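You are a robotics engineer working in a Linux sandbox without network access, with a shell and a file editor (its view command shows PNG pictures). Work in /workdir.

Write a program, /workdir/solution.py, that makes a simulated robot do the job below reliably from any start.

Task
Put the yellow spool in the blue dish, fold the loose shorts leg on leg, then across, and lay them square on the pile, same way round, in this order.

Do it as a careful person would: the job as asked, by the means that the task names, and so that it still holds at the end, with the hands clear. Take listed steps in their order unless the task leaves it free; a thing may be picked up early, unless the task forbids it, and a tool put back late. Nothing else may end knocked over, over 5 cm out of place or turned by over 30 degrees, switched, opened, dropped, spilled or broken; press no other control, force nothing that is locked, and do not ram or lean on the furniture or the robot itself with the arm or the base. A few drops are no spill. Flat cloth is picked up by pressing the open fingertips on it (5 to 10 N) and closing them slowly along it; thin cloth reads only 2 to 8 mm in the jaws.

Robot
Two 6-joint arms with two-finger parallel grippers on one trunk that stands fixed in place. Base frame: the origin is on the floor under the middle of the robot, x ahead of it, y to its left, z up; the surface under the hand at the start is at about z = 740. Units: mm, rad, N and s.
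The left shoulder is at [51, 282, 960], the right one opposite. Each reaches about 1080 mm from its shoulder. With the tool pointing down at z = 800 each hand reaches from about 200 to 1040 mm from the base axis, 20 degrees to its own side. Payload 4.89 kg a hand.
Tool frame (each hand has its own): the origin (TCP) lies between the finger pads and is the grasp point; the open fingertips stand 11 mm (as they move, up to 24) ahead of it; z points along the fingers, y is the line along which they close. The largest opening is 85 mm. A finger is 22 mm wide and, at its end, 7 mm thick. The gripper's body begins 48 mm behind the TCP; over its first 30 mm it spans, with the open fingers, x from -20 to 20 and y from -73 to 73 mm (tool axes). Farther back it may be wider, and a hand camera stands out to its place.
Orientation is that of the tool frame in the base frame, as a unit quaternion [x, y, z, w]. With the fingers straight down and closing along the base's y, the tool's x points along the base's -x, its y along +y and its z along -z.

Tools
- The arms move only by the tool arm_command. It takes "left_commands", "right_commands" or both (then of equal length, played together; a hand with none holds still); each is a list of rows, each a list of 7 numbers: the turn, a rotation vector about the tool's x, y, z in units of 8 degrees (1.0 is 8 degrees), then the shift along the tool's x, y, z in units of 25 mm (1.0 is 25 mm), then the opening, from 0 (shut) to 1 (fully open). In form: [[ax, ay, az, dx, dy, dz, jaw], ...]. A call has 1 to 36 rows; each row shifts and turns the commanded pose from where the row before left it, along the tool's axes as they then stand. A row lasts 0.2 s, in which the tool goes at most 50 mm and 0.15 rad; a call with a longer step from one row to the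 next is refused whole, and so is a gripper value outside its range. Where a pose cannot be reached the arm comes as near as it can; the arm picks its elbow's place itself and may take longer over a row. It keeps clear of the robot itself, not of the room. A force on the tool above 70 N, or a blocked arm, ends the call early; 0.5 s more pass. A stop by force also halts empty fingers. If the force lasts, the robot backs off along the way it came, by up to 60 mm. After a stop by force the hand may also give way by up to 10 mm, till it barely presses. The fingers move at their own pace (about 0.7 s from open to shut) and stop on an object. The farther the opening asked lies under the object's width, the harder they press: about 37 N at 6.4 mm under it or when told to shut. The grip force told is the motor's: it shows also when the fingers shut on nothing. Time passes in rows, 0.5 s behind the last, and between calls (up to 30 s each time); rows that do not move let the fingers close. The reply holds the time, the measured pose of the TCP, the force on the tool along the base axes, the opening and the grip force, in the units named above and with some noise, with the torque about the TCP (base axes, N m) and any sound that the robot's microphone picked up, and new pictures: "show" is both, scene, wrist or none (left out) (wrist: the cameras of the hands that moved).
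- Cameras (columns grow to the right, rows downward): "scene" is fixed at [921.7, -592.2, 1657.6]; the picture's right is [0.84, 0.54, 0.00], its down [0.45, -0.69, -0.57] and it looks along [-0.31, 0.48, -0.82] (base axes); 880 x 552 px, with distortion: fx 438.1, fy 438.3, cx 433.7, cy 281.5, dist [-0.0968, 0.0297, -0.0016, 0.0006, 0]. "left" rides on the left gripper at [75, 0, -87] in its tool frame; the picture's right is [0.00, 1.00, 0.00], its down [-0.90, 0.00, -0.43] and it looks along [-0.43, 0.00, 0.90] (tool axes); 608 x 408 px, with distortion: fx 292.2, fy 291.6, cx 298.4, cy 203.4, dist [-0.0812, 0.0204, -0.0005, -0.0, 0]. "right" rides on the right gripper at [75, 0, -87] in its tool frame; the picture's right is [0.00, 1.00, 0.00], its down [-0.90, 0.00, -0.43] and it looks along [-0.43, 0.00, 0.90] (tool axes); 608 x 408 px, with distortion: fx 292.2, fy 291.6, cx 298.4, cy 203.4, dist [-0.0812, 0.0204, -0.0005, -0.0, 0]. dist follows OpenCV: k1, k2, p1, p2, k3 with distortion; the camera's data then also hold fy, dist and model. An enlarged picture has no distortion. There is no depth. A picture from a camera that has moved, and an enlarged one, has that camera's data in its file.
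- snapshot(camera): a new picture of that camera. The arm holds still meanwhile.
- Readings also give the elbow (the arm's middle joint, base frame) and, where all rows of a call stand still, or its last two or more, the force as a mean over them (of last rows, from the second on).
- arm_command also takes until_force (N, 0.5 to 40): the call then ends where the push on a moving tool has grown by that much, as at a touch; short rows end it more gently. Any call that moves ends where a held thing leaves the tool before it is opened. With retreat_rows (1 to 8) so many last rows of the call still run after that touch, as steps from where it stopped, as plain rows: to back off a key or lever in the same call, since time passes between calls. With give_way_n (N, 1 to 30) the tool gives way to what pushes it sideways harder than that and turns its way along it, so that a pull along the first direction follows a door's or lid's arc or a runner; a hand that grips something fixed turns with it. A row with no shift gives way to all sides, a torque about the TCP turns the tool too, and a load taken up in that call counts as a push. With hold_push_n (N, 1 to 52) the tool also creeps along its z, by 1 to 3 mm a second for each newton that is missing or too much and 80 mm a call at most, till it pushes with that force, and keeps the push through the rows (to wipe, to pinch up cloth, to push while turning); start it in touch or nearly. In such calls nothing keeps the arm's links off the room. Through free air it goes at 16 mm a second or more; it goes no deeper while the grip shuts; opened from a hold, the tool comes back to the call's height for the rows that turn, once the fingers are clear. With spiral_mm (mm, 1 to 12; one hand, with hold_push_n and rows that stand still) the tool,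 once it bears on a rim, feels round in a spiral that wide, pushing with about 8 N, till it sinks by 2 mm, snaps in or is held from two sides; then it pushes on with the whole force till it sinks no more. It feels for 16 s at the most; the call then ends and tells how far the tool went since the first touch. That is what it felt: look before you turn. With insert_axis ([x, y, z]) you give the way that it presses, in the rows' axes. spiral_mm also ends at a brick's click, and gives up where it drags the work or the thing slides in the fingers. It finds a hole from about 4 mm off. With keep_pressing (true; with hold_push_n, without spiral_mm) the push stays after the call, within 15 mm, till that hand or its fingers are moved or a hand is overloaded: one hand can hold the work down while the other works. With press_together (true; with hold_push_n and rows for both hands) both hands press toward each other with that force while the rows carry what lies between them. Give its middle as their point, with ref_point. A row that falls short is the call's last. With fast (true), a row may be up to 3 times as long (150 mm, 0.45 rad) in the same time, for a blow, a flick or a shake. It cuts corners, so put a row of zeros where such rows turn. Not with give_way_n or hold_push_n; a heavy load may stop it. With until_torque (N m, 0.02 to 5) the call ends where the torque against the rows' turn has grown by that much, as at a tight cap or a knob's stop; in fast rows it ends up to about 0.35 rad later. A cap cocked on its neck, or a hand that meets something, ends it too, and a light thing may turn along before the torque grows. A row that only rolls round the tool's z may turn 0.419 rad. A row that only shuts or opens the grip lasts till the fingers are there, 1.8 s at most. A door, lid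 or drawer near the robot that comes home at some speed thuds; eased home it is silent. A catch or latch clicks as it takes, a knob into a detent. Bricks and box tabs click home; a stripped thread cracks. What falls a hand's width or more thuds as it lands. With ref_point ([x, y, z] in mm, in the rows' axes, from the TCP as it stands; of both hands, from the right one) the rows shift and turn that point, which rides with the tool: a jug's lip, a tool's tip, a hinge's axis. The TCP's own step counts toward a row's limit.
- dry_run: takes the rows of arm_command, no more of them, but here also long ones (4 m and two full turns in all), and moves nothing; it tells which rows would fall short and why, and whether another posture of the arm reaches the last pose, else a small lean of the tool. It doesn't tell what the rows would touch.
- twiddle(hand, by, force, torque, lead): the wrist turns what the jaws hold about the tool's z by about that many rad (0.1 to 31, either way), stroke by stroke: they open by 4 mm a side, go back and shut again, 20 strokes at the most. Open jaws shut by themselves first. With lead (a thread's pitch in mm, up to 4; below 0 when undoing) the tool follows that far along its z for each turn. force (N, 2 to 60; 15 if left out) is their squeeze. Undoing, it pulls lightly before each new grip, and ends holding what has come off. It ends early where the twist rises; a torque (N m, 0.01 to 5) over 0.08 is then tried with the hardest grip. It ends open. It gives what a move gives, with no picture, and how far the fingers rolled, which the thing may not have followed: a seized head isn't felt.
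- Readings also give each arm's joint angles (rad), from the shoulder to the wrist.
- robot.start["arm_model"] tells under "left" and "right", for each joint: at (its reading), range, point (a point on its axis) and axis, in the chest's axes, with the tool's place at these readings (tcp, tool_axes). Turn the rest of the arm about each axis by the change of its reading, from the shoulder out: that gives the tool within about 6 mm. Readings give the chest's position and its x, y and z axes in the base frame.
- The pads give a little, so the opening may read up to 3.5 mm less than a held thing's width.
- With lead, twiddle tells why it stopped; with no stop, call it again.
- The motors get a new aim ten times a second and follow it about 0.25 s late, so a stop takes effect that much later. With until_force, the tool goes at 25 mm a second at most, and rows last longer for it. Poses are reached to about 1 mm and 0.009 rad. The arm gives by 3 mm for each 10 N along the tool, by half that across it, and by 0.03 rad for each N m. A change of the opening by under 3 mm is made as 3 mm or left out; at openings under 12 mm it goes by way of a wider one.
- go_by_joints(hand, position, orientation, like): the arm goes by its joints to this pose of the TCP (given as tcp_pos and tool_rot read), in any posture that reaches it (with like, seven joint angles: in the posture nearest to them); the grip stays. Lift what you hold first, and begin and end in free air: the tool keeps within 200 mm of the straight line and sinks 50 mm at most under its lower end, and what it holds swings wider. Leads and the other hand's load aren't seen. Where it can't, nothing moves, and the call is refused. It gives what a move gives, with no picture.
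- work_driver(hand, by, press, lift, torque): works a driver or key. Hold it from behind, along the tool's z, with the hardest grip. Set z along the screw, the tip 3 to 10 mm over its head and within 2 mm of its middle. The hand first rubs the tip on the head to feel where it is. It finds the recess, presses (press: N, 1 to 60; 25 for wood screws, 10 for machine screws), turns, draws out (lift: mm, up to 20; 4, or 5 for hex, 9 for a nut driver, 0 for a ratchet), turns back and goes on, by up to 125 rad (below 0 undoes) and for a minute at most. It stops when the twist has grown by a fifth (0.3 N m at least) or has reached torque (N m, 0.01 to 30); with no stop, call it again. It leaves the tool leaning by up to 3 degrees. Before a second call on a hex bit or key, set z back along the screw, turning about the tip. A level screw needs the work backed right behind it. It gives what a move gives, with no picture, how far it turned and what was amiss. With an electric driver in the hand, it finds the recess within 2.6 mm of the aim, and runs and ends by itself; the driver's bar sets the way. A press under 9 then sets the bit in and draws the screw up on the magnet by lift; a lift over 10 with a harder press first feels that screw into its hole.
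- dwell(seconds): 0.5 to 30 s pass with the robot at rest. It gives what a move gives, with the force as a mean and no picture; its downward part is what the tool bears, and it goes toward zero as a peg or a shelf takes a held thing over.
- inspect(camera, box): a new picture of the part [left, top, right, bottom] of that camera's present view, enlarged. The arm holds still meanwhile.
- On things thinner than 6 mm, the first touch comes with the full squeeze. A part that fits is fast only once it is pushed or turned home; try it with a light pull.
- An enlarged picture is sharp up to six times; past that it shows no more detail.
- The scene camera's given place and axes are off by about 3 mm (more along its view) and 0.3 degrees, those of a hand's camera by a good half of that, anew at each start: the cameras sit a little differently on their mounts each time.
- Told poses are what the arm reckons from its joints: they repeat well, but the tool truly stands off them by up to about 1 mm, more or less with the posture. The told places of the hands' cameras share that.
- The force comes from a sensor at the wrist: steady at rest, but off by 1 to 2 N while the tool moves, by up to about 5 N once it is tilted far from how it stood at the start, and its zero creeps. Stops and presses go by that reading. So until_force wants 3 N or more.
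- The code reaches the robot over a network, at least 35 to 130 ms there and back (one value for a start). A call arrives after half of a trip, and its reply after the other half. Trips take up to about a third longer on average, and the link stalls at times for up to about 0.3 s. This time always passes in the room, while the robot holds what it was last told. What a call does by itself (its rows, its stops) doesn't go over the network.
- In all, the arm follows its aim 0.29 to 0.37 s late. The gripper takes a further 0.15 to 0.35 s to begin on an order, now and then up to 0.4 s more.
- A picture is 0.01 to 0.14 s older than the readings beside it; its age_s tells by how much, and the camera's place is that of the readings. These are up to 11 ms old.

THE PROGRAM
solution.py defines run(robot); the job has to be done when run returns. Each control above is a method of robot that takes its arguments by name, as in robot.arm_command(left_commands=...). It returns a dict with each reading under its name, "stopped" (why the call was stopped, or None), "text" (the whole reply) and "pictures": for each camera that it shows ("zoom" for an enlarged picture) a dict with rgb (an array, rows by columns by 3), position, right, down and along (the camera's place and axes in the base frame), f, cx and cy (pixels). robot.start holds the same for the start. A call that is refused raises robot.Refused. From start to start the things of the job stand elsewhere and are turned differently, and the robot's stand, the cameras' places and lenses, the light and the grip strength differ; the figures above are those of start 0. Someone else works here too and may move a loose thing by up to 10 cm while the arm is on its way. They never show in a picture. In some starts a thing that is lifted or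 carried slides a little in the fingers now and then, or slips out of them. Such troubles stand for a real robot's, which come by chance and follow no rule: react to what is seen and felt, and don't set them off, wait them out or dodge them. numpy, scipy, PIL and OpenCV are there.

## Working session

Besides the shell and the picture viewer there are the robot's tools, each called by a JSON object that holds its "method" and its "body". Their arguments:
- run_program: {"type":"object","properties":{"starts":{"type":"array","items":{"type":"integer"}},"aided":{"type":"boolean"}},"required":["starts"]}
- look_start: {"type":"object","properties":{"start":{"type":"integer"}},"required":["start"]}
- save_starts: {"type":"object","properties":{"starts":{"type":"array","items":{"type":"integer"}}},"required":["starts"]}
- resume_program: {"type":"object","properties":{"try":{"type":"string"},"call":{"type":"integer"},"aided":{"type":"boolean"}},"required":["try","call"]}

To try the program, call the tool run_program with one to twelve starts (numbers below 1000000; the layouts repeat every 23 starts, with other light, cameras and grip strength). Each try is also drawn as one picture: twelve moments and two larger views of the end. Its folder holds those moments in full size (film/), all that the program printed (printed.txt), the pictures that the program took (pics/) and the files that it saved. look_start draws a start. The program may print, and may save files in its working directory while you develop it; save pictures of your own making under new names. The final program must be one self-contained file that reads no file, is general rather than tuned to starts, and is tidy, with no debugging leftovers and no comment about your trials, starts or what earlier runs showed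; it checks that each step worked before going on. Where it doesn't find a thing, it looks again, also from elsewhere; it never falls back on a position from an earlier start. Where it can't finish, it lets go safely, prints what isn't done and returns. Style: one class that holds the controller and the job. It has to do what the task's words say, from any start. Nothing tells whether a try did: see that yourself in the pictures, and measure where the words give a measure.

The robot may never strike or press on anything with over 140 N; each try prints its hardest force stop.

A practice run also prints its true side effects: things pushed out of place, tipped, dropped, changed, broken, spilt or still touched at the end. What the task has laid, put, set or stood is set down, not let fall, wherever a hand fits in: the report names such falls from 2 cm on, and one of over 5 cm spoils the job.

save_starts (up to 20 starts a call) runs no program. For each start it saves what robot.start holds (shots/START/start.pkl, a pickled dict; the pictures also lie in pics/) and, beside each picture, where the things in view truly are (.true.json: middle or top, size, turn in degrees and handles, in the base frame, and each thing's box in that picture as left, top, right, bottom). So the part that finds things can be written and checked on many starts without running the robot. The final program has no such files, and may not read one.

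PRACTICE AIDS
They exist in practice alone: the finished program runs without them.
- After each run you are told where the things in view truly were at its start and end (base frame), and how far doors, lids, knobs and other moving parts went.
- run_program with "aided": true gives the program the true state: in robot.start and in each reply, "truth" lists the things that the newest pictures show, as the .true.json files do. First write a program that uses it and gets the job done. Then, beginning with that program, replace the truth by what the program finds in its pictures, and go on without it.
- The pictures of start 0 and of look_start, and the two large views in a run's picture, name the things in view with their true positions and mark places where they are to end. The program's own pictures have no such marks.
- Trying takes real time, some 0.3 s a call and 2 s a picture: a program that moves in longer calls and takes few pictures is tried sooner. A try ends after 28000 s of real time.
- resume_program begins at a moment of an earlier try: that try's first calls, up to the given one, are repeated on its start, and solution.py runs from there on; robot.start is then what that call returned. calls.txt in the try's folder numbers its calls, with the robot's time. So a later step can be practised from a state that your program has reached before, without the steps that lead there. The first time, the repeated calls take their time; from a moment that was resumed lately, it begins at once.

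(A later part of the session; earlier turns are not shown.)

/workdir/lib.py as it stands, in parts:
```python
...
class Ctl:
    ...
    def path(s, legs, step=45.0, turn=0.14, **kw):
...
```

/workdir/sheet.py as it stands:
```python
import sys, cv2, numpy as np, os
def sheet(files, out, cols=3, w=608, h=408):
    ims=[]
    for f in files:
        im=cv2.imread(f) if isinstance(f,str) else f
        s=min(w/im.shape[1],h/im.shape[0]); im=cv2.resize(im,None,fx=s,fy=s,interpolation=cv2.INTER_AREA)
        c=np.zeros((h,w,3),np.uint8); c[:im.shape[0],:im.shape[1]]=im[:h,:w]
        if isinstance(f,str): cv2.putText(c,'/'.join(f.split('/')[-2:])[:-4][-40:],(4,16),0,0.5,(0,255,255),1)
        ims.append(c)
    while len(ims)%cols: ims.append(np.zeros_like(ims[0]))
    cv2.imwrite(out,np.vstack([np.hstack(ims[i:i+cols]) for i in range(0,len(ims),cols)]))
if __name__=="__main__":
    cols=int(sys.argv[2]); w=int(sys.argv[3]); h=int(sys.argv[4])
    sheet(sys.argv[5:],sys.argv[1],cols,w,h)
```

View /workdir/v/a.jpg

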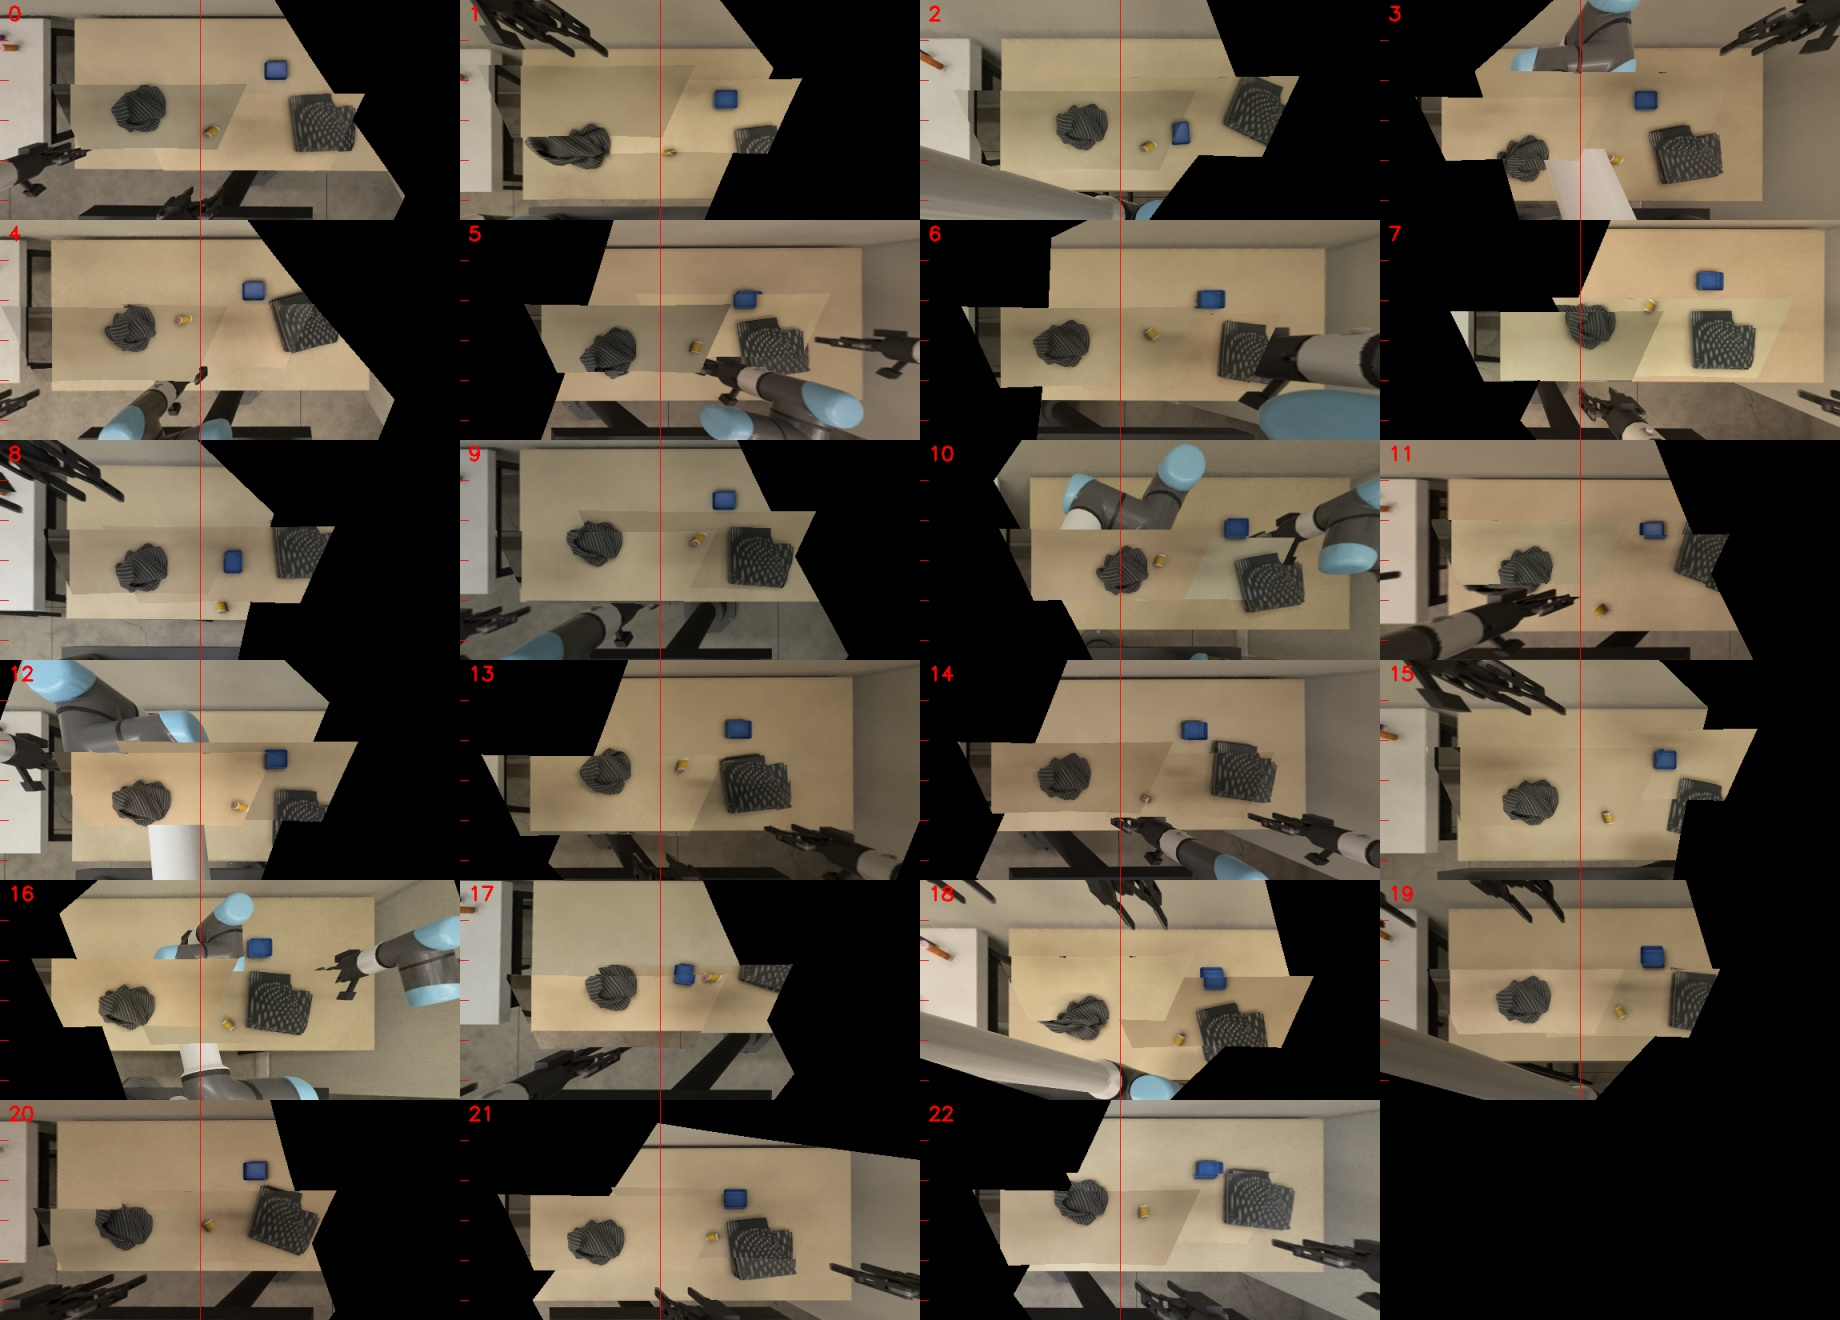

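```bash
cd /workdir; cat > core.py <<'EOF'
import math
import cv2
import numpy as np
from scipy import ndimage
from scipy.spatial.transform import Rotation

HANDS = ("left", "right")
OTHER = {"left": "right", "right": "left"}
UP = np.array([0.0, 0.0, 1.0])
TOOL_DOWN = np.diag([-1.0, 1.0, -1.0])
FULL_GAP = 85.0
TIP_OPEN, TIP_SHUT = 11.0, 24.0
CAMERA_AT = np.array([75.0, 0.0, -87.0])
CELL = 2.0
MAP_X, MAP_Y = (100.0, 1260.0), (-1360.0, 900.0)
GRID = np.dstack(np.meshgrid(np.arange(*MAP_X, CELL), np.arange(*MAP_Y, CELL), indexing="ij"))


def unit(v):
    v = np.asarray(v, float)
    return v / max(np.linalg.norm(v), 1e-9)

def dist(a, b):
    return float(np.linalg.norm(np.asarray(a, float) - np.asarray(b, float)))

def heading(v):
    return math.degrees(math.atan2(v[1], v[0]))

def direction(angle):
    return np.array([math.cos(math.radians(angle)), math.sin(math.radians(angle))])

def wrap(angle, period=360.0):
    return (angle + period / 2) % period - period / 2

def turn(axis, angle):
    return Rotation.from_rotvec(unit(axis) * math.radians(angle)).as_matrix()

def at(xy, z):
    return np.array([xy[0], xy[1], z], float)

def tool(yaw, lean=0.0, toward=0.0):
    """Fingers down, camera looking along yaw; the fingertips lean by `lean` toward the heading `toward`."""
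    return turn(at(direction(toward - 90), 0), lean) @ turn(UP, yaw) @ TOOL_DOWN

def cell(p):
    return (np.asarray(p, float)[..., :2] - (MAP_X[0], MAP_Y[0])) / CELL

def world(c):
    return np.asarray(c, float) * CELL + (MAP_X[0], MAP_Y[0])

def disc(r):
    n = 2 * int(round(r / CELL)) + 1
    return cv2.getStructuringElement(cv2.MORPH_ELLIPSE, (n, n))

def morph(mask, op, r):
    return cv2.morphologyEx(mask.astype(np.uint8), op, disc(r)) > 0

def project(pic, points):
    d = np.asarray(points, np.float32) - np.float32(pic["position"])
    depth = d @ np.float32(pic["along"])
    safe = np.maximum(depth, 1.0)
    x, y = d @ np.float32(pic["right"]) / safe, d @ np.float32(pic["down"]) / safe
    x, y = np.clip(x, -2.2, 2.2), np.clip(y, -2.2, 2.2)
    k1, k2, p1, p2, k3 = (float(k) for k in pic.get("dist", np.zeros(5)))
    r2 = x * x + y * y
    s = 1 + r2 * (k1 + r2 * (k2 + r2 * k3))
    u = pic["f"] * (x * s + 2 * p1 * x * y + p2 * (r2 + 2 * x * x)) + pic["cx"]
    v = pic.get("fy", pic["f"]) * (y * s + p1 * (r2 + 2 * y * y) + 2 * p2 * x * y) + pic["cy"]
    return u, v, depth

def back_project(pic, pixels, z):
    K = np.array([[pic["f"], 0, pic["cx"]], [0, pic.get("fy", pic["f"]), pic["cy"]], [0, 0, 1]])
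    n = cv2.undistortPoints(np.asarray(pixels, float).reshape(-1, 1, 2), K, np.asarray(pic.get("dist", np.zeros(5)), float))[:, 0]
    rays = n[:, :1] * pic["right"] + n[:, 1:] * pic["down"] + pic["along"]
    return pic["position"] + rays * ((z - pic["position"][2]) / rays[:, 2:])


class Arm:
    def __init__(self, model, chest):
        self.m = {k: np.array(v, float) for k, v in model.items()}
        self.chest = np.array(chest, float)
        p, a = self.m["point"], self.m["axis"]
        self.base = p[0] + self.chest
        self.offset = float((p[5] - p[0]) @ a[1])
        across = lambda v: np.linalg.norm(v - a[1] * (v @ a[1]))
        self.length = across(p[3] - p[1]) + across(p[4] - p[3])
        self.wrist = across(p[6] - p[5] - a[6] * ((p[6] - p[5]) @ a[6]))
        self.hand = abs(float((self.m["tcp"] - p[5]) @ a[6]))

    def chain(self, angles):
        R, t, pts = np.eye(3), self.chest.copy(), []
        for p, a, q in zip(self.m["point"], self.m["axis"], np.array(angles) - self.m["at"]):
            pts.append(R @ p + t)
            step = Rotation.from_rotvec(a * q).as_matrix()
            R, t = R @ step, t + R @ (p - step @ p)
        return pts, R @ self.m["tcp"] + t

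    def stretch(self, pos, rot):
        """How far the arm must stretch for this pose; 1 is a straight elbow."""
        w = pos - self.hand * rot[:, 2] - self.base
        r = max(np.hypot(w[0], w[1]), abs(self.offset) + 1)
        swing = math.atan2(w[1], w[0]) - math.asin(self.offset / r)
        out = np.array([math.cos(swing), math.sin(swing), 0.0])
        side = np.cross(UP, out)
        n = unit(np.cross(rot[:, 2], side))
        w = w - self.wrist * n
        return math.hypot(w @ out, w[2]) / self.length


class Core:
    def __init__(self, robot):
        self.robot = robot
        self.state = dict(robot.start)
        self.z = 740.0
        self.arms = {h: Arm(self.model()[h], self.state["chest position"]) for h in HANDS}
        self.aim, self.jaw = {}, {}
        for h in HANDS:
            self.aim[h] = self.measured(h)
            self.jaw[h] = 0.0 if self.state[h + "_gripper_force"] > 10 else min(1.0, self.gap(h) / FULL_GAP)
        self.table = None

    def model(self):
        return self.robot.start["arm_model"]

    def note(self, *a):
        pass

    def keep(self, name, thing):
        pass

    def measured(self, h):
        return np.array(self.state[h + "_tcp_pos"], float), Rotation.from_quat(self.state[h + "_tool_rot"]).as_matrix()

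    def pos(self, h):
        return self.aim[h][0].copy()

    def rot(self, h):
        return self.aim[h][1]

    def gap(self, h):
        return self.state[h + "_finger_gap"]

    def force(self, h):
        return np.array(self.state[h + "_wrist_force"], float)

    def command(self, tracks, **options):
        rows = {}
        for h, track in tracks.items():
            p, R = self.aim[h]
            rows[h + "_commands"] = []
            for q, Q, jaw in track:
                spin = np.degrees(Rotation.from_matrix(R.T @ Q).as_rotvec()) / 8
                rows[h + "_commands"].append([*map(float, spin), *map(float, R.T @ (q - p) / 25), float(np.clip(jaw, 0, 1))])
                p, R = q, Q
        reply = self.robot.arm_command(**rows, **options)
        self.state.update(reply)
        arrived = not reply["stopped"]
        for h, track in tracks.items():
            p, R = self.measured(h)
            q, Q, self.jaw[h] = track[-1]
            short = f"{h} hand out of reach" in reply["text"]
            self.lag = getattr(self, "lag", {}); self.lag[h] = round(dist(p, q), 1)
            if reply["stopped"] or short or "hold_push_n" in options or dist(p, q) > 12:
                self.aim[h] = (p, R)
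                arrived = arrived and dist(p, q) < 12
            else:
                self.aim[h] = (q, Q)
        self.note("cmd", len(track), options, {h: (np.round(self.measured(h)[0]).astype(int).tolist(), self.lag[h], "gap", self.gap(h), "F", self.force(h).tolist()) for h in tracks}, reply["stopped"] or "",
                  [l for l in reply["text"].split("\n") if l.split(":")[0] not in reply or "reach" in l] if not arrived else "")
        return arrived

    def move(self, *legs, **options):
        """Each leg maps hands to (position, rotation, jaw), None keeping a part; 'step' is mm a row, 'rows' a least count."""
        hands = [h for h in HANDS if any(h in leg for leg in legs)]
        now = {h: (*self.aim[h], self.jaw[h]) for h in hands}
        tracks = {h: [] for h in hands}
        for leg in legs:
            goal, spin, n = {}, {}, leg.get("rows", 1)
            for h in hands:
                given = (*leg.get(h, ()), None, None, None)
                goal[h] = tuple(old if new is None else new for old, new in zip(now[h], given))
                spin[h] = Rotation.from_matrix(now[h][1].T @ goal[h][1]).as_rotvec()
                n = max(n, math.ceil(dist(goal[h][0], now[h][0]) / leg.get("step", 48)), math.ceil(np.linalg.norm(spin[h]) / leg.get("turn", 0.145)))
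            for h in hands:
                for t in np.arange(1, n + 1) / n:
                    tracks[h].append((now[h][0] + t * (goal[h][0] - now[h][0]), now[h][1] @ Rotation.from_rotvec(spin[h] * t).as_matrix(),
                                      now[h][2] + t * (goal[h][2] - now[h][2])))
            now = goal
        total = len(tracks[hands[0]])
        arrived = True
        for i in range(0, total, 36):
            arrived = self.command({h: t[i:i + 36] for h, t in tracks.items()}, **options)
            if self.state["stopped"]:
                break
        return arrived

    # ---- seeing
    def picture(self, camera):
        reply = self.robot.snapshot(camera=camera)
        self.truth = reply.get("truth")
        pic = dict(reply["pictures"][camera])
        pic["clear"] = self.clear_pixels(camera, pic)
        return pic

    def clear_pixels(self, camera, pic):
        rows, cols = pic["rgb"].shape[:2]
        hidden = np.zeros((rows, cols), np.uint8)
        for h in HANDS:
            joints, tcp = self.arms[h].chain(self.state[h + "_joint angles"])
            R = self.measured(h)[1]
            links = [(joints[0], joints[3], 85), (joints[3], joints[4], 70)]
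            if h != camera:
                links += [(joints[4], joints[5], 70), (joints[5], joints[6] + 100 * -R[:, 2], 70), (joints[6] - 110 * R[:, 2], tcp - 80 * R[:, 2], 60),
                          (tcp - 70 * R[:, 2] - 45 * R[:, 1], tcp - 70 * R[:, 2] + 45 * R[:, 1], 35), (tcp - 90 * R[:, 2], tcp + R @ CAMERA_AT, 35)]
                links += [(tcp - 60 * R[:, 2] + s * 45 * R[:, 1], tcp + 10 * R[:, 2] + s * (self.gap(h) / 2 + 6) * R[:, 1], 20) for s in (-1, 1)]
            for a, b, radius in links:
                u, v, depth = project(pic, np.linspace(a, b, 14))
                for x, y, d in zip(u, v, depth):
                    if d > 40:
                        slant = 1 + ((x - pic["cx"]) ** 2 + (y - pic["cy"]) ** 2) / pic["f"] ** 2 / 2
                        if slant < 3:
                            cv2.circle(hidden, (int(x), int(y)), int(radius * slant * pic["f"] / d), 1, -1)
        if camera in HANDS:
            p, R = self.measured(camera)
            half = self.gap(camera) / 2
            tip = TIP_SHUT + 3 if half < 38 else TIP_OPEN + 4
            for s in (-1, 1):
                finger = [(x, s * y, z) for x in (-14, 14) for y in (half - 3, half + 13) for z in (tip, -25)]
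                link = [(x, s * y, z) for x in (-18, 18) for y, z in ((half + 4, -15), (half + 28, -15), (80, -48), (half / 2 + 8, -60), (80, -60))]
                for part in (finger, link):
                    u, v, _ = project(pic, p + np.array(part) @ R.T)
                    cv2.fillConvexPoly(hidden, cv2.convexHull(np.int32(np.c_[u, v])), 1)
            hidden[int(rows * 0.96):] = 1
        hidden[:2], hidden[:, :2], hidden[:, -2:] = 1, 1, 1
        return hidden == 0

    def tinted(self, pic):
        """The picture with the table's colour scaled to one."""
        rgb = cv2.GaussianBlur(pic["rgb"].astype(np.float32), (0, 0), 0.7)
        sample = rgb[::3, ::3][pic["clear"][::3, ::3]]
        warmth = sample[:, 0] - sample[:, 2]
        colour = np.median(sample[warmth > 0.75 * np.percentile(warmth, 90)], axis=0)
        return rgb / colour, (rgb[..., 0] - rgb[..., 2]) / (colour[0] - colour[2])

    def chart(self, pics, height=3.0):
        """Top view at this height over the table: colours, warmth (1 on bare table) and what was seen."""
        points = np.dstack([GRID, np.full(GRID.shape[:2], self.z + height)])
        colour = np.ones(GRID.shape[:2] + (3,), np.float32)
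        warmth = np.ones(GRID.shape[:2], np.float32)
        best = np.full(GRID.shape[:2], np.inf, np.float32)
        for pic in pics:
            u, v, depth = project(pic, points)
            u, v = u.astype(np.float32), v.astype(np.float32)
            seen = (cv2.remap(pic["clear"].astype(np.uint8), u, v, cv2.INTER_NEAREST) > 0) & (depth > 30)
            offset = np.linalg.norm(GRID - pic["position"][:2], axis=2)
            cost = np.hypot(offset * 1.5, pic["position"][2] - self.z)
            use = seen & (cost < best)
            tint, warm = self.tinted(pic)
            colour[use], warmth[use] = cv2.remap(tint, u, v, cv2.INTER_LINEAR)[use], cv2.remap(warm, u, v, cv2.INTER_LINEAR)[use]
            best[use] = cost[use]
        return colour, warmth, np.isfinite(best)

    def view_pose(self, h, target, height):
        """A pose whose camera has the target in the middle of what the fingers leave free."""
        base = self.arms[h].base[:2]
        for back in np.arange(0, 600, 20.0):
            eye = at(target + back * unit(base - np.asarray(target)), self.z + height)
            ray = unit(at(target, self.z) - eye)
            side = unit(np.cross(UP, [1.0, 0, 0]) - ray * ray[1])
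            R = np.column_stack([np.cross(side, ray), side, ray]) @ turn([0, 1, 0], 10)
            p = eye - R @ CAMERA_AT
            if self.arms[h].stretch(p, R) < 0.975:
                break
        return p, R

    def find_table(self, view):
        colour, warmth, seen = view
        bare = morph(seen & (warmth > 0.6), cv2.MORPH_OPEN, 10)
        labels, n = ndimage.label(bare)
        bare = labels == 1 + np.argmax(ndimage.sum(bare, labels, range(1, n + 1)))
        rows, cols = np.where(bare.sum(1) > 0.3 * bare.sum(1).max())[0], np.where(bare.sum(0) > 0.3 * bare.sum(0).max())[0]
        self.table = np.array([world([rows[0], cols[0]]), world([rows[-1], cols[-1]])])
        return self.table

    def on_table(self, margin):
        return np.all((GRID > self.table[0] + margin) & (GRID < self.table[1] - margin), axis=2)

    def cloth_mask(self, view):
        colour, warmth, seen = view
        grey = seen & (warmth < 0.42) & (colour.mean(2) < 0.85) & self.on_table(8)
        blue = morph((colour[..., 2] > 2.6 * colour[..., 0]) & (colour[..., 2] > 0.4), cv2.MORPH_OPEN, 4)
        grey &= ~morph(blue, cv2.MORPH_DILATE, 10)
        return morph(morph(grey, cv2.MORPH_OPEN, 2), cv2.MORPH_CLOSE, 3)

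    def blobs(self, mask, least):
        labels, n = ndimage.label(mask)
        sizes = np.bincount(labels.ravel())[1:] * CELL ** 2
        return [labels == i + 1 for i in np.argsort(-sizes) if sizes[i] >= least]

    # ---- gripping
    def grip_pose(self, h, p, closing, prefer=None):
        """The most upright reachable rotation for a grip at p that closes along the heading `closing`."""
        out = heading(p[:2] - self.arms[h].base[:2])
        around = out if prefer is None else prefer
        yaw = around + wrap(closing - 90 - around, 180)
        for lean in range(0, 55, 5):
            R = tool(yaw, lean, out)
            if self.arms[h].stretch(p, R) < 0.98:
                break
        return R

    def pinch(self, spots, opening=50.0, push=7.0, rest=0.0):
        """spots maps hands to (xy, rotation)."""
        jaw = opening / FULL_GAP
        self.move({h: (at(xy, self.z + rest + 70), R, jaw) for h, (xy, R) in spots.items()},
                  {"step": 22, **{h: (at(xy, self.z + rest + 28),) for h, (xy, R) in spots.items()}})
        self.move({"rows": 4, **{h: () for h in spots}}, {"rows": 7, **{h: (None, None, 0.0) for h in spots}}, {"rows": 1}, hold_push_n=push)
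EOF
cat > dev.py <<'EOF'
import time, pickle, os, json
from core import *
import core
class DevMixin:
    def model(self):
        return self.robot.start.get("arm_model") or pickle.load(open("/workdir/shots/0/start.pkl","rb"))["arm_model"]
    t0 = time.time(); count = 0
    def note(self, *a):
        print(f"[{time.time()-self.t0:5.0f} {self.state['clock']:6.1f}]", *a, flush=True)
    def true_cloth(self):
        for t in getattr(self, "truth", None) or []:
            if t["name"].startswith("loose"): return t
    def show(self, name, view, mask=None, marks=()):
        colour, warmth, seen = view
        im = np.clip(colour*np.float32([200,185,160])*1.15, 0, 255).astype(np.uint8); im[~seen] = (40,0,40)
        im = np.ascontiguousarray(im[..., ::-1])
        if mask is not None:
            cs,_ = cv2.findContours(mask.astype(np.uint8), cv2.RETR_LIST, cv2.CHAIN_APPROX_NONE); cv2.drawContours(im, cs, -1, (0,160,0), 1)
        for m in marks:
            c = cell(m); cv2.drawMarker(im, (int(c[1]), int(c[0])), (0,255,255), cv2.MARKER_CROSS, 12, 1)
        t = self.true_cloth()
        if t:
            for p, col in zip(t["own_corners"]+[t["neck"]], [(0,0,255),(0,128,255),(255,255,0),(255,0,0),(255,0,255)]):
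                c = cell(p); cv2.circle(im, (int(c[1]), int(c[0])), 4, col, -1)
            self.note("truth", name, t["own_corners"], t["neck"], t["lies_open"], t["top_z"])
        self.count += 1
        if self.table is not None:
            a, b = np.maximum(cell(self.table[0]-40).astype(int),0), cell(self.table[1]+40).astype(int); im = im[a[0]:b[0], a[1]:b[1]]
        cv2.imwrite(f"m_{self.count:02d}_{name}.png", im[::-1, ::-1])
    def keep(self, name, thing):
        self.count += 1
        pickle.dump({"thing": thing, "truth": getattr(self,"truth",None), "table": self.table, "state": {k:v for k,v in self.state.items() if k!="pictures"}}, open(f"k_{self.count:02d}_{name}.pkl","wb"))
class Dev(DevMixin, Core): pass
EOF
cat > t2.py <<'EOF'
from dev import *
class R: pass
r=R(); r.start=pickle.load(open("shots/0/start.pkl","rb"))
c=Dev(r)
for h in HANDS:
    a=c.arms[h]; print(a.offset,a.length,a.wrist,a.hand,a.base)
a=c.arms["left"]
print(a.stretch(np.array([624,162.4,1361.4]),tool(0)), a.chain([0.209, 0.654, 0.0, 0.021, 0.681, 1.569, 0.208]))
print(a.stretch(np.array([620.2, 250.2, 1250.1]),Rotation.from_quat([0.001, 0.977, 0.0, -0.212]).as_matrix()), np.cos(0.426/2))
print(c.arms["right"].stretch(np.array([620.1, -443.5, 1055.9]),Rotation.from_quat([-0.352, -0.504, -0.557, 0.559]).as_matrix()), np.cos(1.152/2))
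print(tool(0,30,0)[:,2], tool(0,30,90)[:,2], tool(90)[:,0])
p,Rr=c.view_pose("left",np.array([650,250.]),680); print(p,Rr.round(2))
ims=[]
for cam in ("left","right","scene"):
    pic=dict(r.start["pictures"][cam]); pic["clear"]=c.clear_pixels(cam,pic); im=pic["rgb"][...,::-1].copy(); im[~pic["clear"],2]=160; ims.append(im)
    t=time.time(); c.chart([pic]); print(time.time()-t)
from sheet import sheet
sheet(ims,"v/a.jpg",3)
EOF
python3 t2.py
```

```text
-134.03204 817.0105749370308 100.06727039150958 242.03123 [ 59.9 420.1 960.1]
133.95420000000001 817.007561150624 100.01322180572748 242.04003000000003 [  59.9 -419.9  960.1]
1.0013851355239376 ([array([ 59.9, 420.1, 960.1]), array([ 31.28400238, 285.12554064, 960.1       ]), array([ 31.28400238, 285.12554064, 960.1       ]), array([ 311.39351077,  359.57808746, 1297.45296291]), array([ 551.08180171,  308.75435571, 1603.40559237]), array([ 524.74218575,  184.46250308, 1603.40576052]), array([ 623.18351862,  163.4383279 , 1504.07299633])], array([ 623.91656101,  163.04065389, 1361.97544356]))
0.9777688716821709 0.9774011348268636
0.8392149304698311 0.8386480481244935
[ 5.00000000e-01  3.06161700e-17 -8.66025404e-01] [ 0.         0.5       -0.8660254] [-2.22044605e-16 -1.00000000e+00  0.00000000e+00]
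[ 642.59251509  268.96404038 1328.57383587] [[-1.    0.   -0.06]
 [ 0.01  1.   -0.03]
 [ 0.06 -0.03 -1.  ]]
0.12830114364624023
0.07004690170288086
0.08073258399963379
```

View /workdir/v/a.jpg

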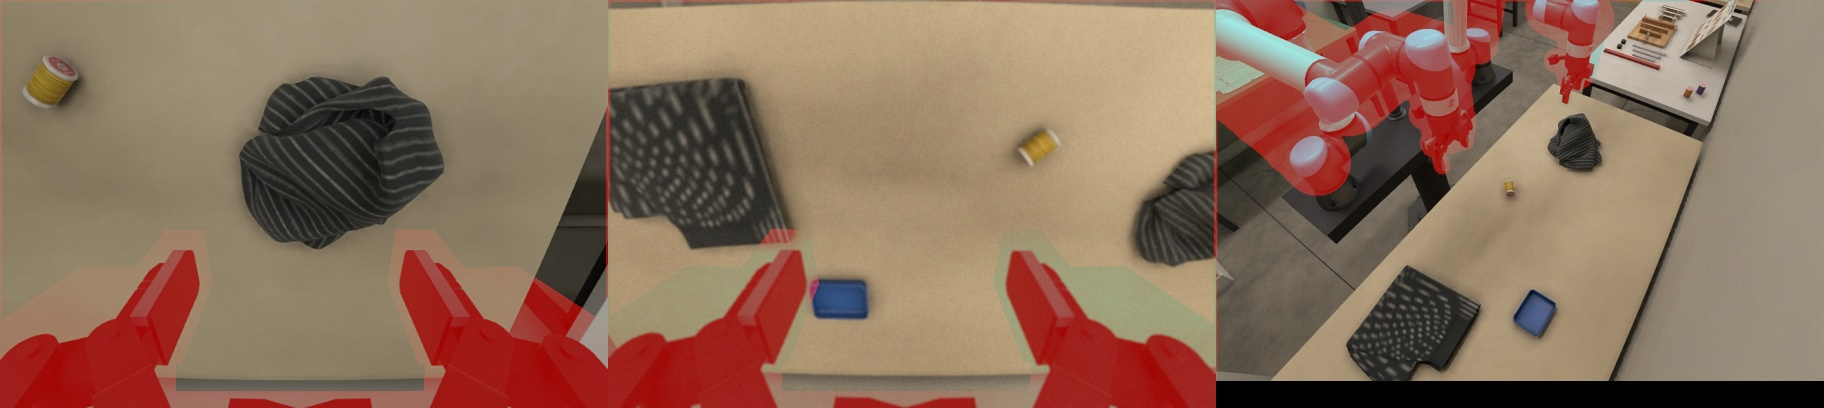

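```bash
cd /workdir; cat > solution.py <<'EOF'
import sys
sys.path.insert(0, "/workdir")
from dev import *
class Exp(Dev):
    def look(self, name, hands=HANDS):
        pics = [self.picture(h) for h in hands]
        v = self.chart(pics)
        if self.table is None: self.note(self.find_table(v))
        m = self.cloth_mask(v); self.show(name, v, m); self.keep(name, pics)
        return v, m
    def high(self, h, p, closing=None):
        out = heading(p[:2] - self.arms[h].base[:2])
        for lean in range(0, 95, 5):
            R = tool(out, lean, out)
            if self.arms[h].stretch(p, R) < 0.975: break
        return p, R
    def a(self):
        self.move({"left": self.view_pose("left", np.array([650, 250.]), 680), "right": self.view_pose("right", np.array([650, -450.]), 680)})
        self.look("start")
        t = self.true_cloth(); c = np.array(t["own_corners"])[:, :2]; mid = np.array(t["centre"][:2])
        p = c[2] + 15*unit(mid - c[2])
        self.move({"left": (np.array([500, 550., 1150]), tool(0)), "right": (at(p, 950), self.grip_pose("right", at(p, 760), heading(mid-c[2])+90))})
        self.pinch({"right": (p, self.rot("right"))})
        self.picture("right")
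        self.move({"right": (at(p, 800),), "step": 20}, {"right": (np.array([620, -60., 850]), tool(0)), "left": self.view_pose("left", np.array([650, 300.]), 500)})
        self.look("dragged", ["left"])
        t = self.true_cloth(); c = np.array(t["own_corners"])[:, :2]; mid = np.array(t["centre"][:2])
        p = c[3] + 15*unit(mid - c[3])
        self.move({"left": (at(p, 950), self.grip_pose("left", at(p, 760), heading(mid-c[3])+90))})
        self.pinch({"left": (p, self.rot("left"))})
        self.picture("left")
        self.move({"left": (at(p, 800),), "step": 20}, {"left": (np.array([430, 290., 1350]), tool(0)), "right": (np.array([430, -90., 1350]), tool(0))})
        self.picture("scene"); self.picture("left"); self.picture("right")
        self.move({"left": (np.array([430, 305., 1350]),), "right": (np.array([430, -105., 1350]),), "rows": 3})
        self.picture("scene"); self.note(self.true_cloth())
        self.move({"left": (np.array([380, 305., 1260]),), "right": (np.array([380, -105., 1260]),)},
                  {"left": (np.array([800, 305., 900]), tool(0, 25, 0)), "right": (np.array([800, -105., 900]), tool(0, 25, 0)), "step": 35},
                  {"left": (np.array([900, 305., 775]), tool(0, 35, 0)), "right": (np.array([900, -105., 775]), tool(0, 35, 0)), "step": 30})
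        self.picture("scene")
        self.move({"left": (None, None, 0.5), "right": (None, None, 0.5), "rows": 3}, {"left": (np.array([900, 305., 860]),), "right": (np.array([900, -105., 860]),)},
                  {"left": (*self.view_pose("left", np.array([700, 300.]), 650), 1.0), "right": (*self.view_pose("right", np.array([600, -100.]), 680), 1.0)})
        self.look("laid")
    def tail(self, m, h):
        hold = self.pos(h)[:2]
        bl = self.blobs(m, 8000); b = min(bl, key=lambda b: np.linalg.norm(GRID[b]-hold, axis=1).min())
        pts = GRID[b]; d = np.linalg.norm(pts-hold, axis=1); tip = pts[d > d.max()-4].mean(0)
        near = pts[np.linalg.norm(pts-tip, axis=1) < 60]; inward = unit(near.mean(0)-tip)
        self.note("tail", tip, d.max(), inward)
        return tip, inward
    def b(self):
        self.move({"left": self.view_pose("left", np.array([600, 250.]), 680), "right": self.view_pose("right", np.array([600, -450.]), 680)})
        v, m = self.look("start")
        b = max(self.blobs(m, 10000), key=lambda b: GRID[b][:, 1].mean()); mid = GRID[b].mean(0)
        xc = min(self.table[0, 0] + 300, 600); yl = self.table[1, 1] - 130; yr = yl - 780
        self.move({"left": (at(mid, 900), tool(0))}, {"left": (at(mid, 815),), "step": 25}, {"left": (None, None, 0.0), "rows": 4}, {"rows": 2})
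        self.move({"left": (at(mid, 1150),)}, {"left": self.high("left", np.array([xc, yl-560, 1250])), "right": (np.array([500, -500., 1250]), tool(0))},
                  {"left": (np.array([xc, yl, 790]), tool(0)), "right": self.view_pose("right", np.array([xc, yl-450]), 550)})
        v, m = self.look("first", ["right"])
        tip, inward = self.tail(m, "left"); p = tip + 20*inward
        self.move({"right": (at(p, 850), self.grip_pose("right", at(p, 760), heading(inward)+90))})
        self.pinch({"right": (p, self.rot("right"))}); self.picture("right")
        self.move({"left": (None, None, 1.0), "right": (at(p, 800),), "rows": 3}, {"left": (np.array([xc, yl, 900]),)}, {"left": (np.array([450, yl+150, 1100]),), "right": (at(p, 1000),)},
                  {"right": self.high("right", np.array([xc-50, yl-180, 1500]))})
        self.picture("scene"); self.note(self.true_cloth())
        self.move({"right": (np.array([xc, yr+60, 790]), tool(0)), "step": 40}, {"left": self.view_pose("left", np.array([xc, yl-200]), 600)})
        v, m = self.look("second", ["left"])
        tip, inward = self.tail(m, "right"); p = tip + 20*inward
        self.move({"left": (at(p, 850), self.grip_pose("left", at(p, 760), heading(inward)+90))})
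        self.pinch({"left": (p, self.rot("left"))}); self.picture("left")
        L = dist(p, self.pos("right")[:2]); yc = (yl+yr)/2 + 30; x0 = self.table[0, 0]
        self.move({"left": (at(p, 800),), "step": 20}, {"left": self.high("left", np.array([x0+120, yc+L/2, 1250])), "right": self.high("right", np.array([x0+120, yc-L/2, 1250]))})
        self.picture("scene"); self.note(self.true_cloth())
        pl, pr = np.array([x0+520, yc+L/2, 785]), np.array([x0+520, yc-L/2, 785])
        self.move({"left": (pl, self.grip_pose("left", pl, 90)), "right": (pr, self.grip_pose("right", pr, 90)), "step": 35})
        self.move({"left": (None, None, 0.6), "right": (None, None, 0.6), "rows": 3}, {"left": (pl+100*UP,), "right": (pr+100*UP,)},
                  {"left": (*self.view_pose("left", np.array([x0+400, yc+200]), 650), 1.0), "right": (*self.view_pose("right", np.array([x0+300, yc-200]), 680), 1.0)})
        self.look("laid")
def run(robot):
    print(time.ctime())
    e = Exp(robot)
    e.a() if abs(robot.start["left_tcp_pos"][0]-605.1) < 0.5 else e.b()
    print(time.ctime())
EOF
```

```text
(no output)
```

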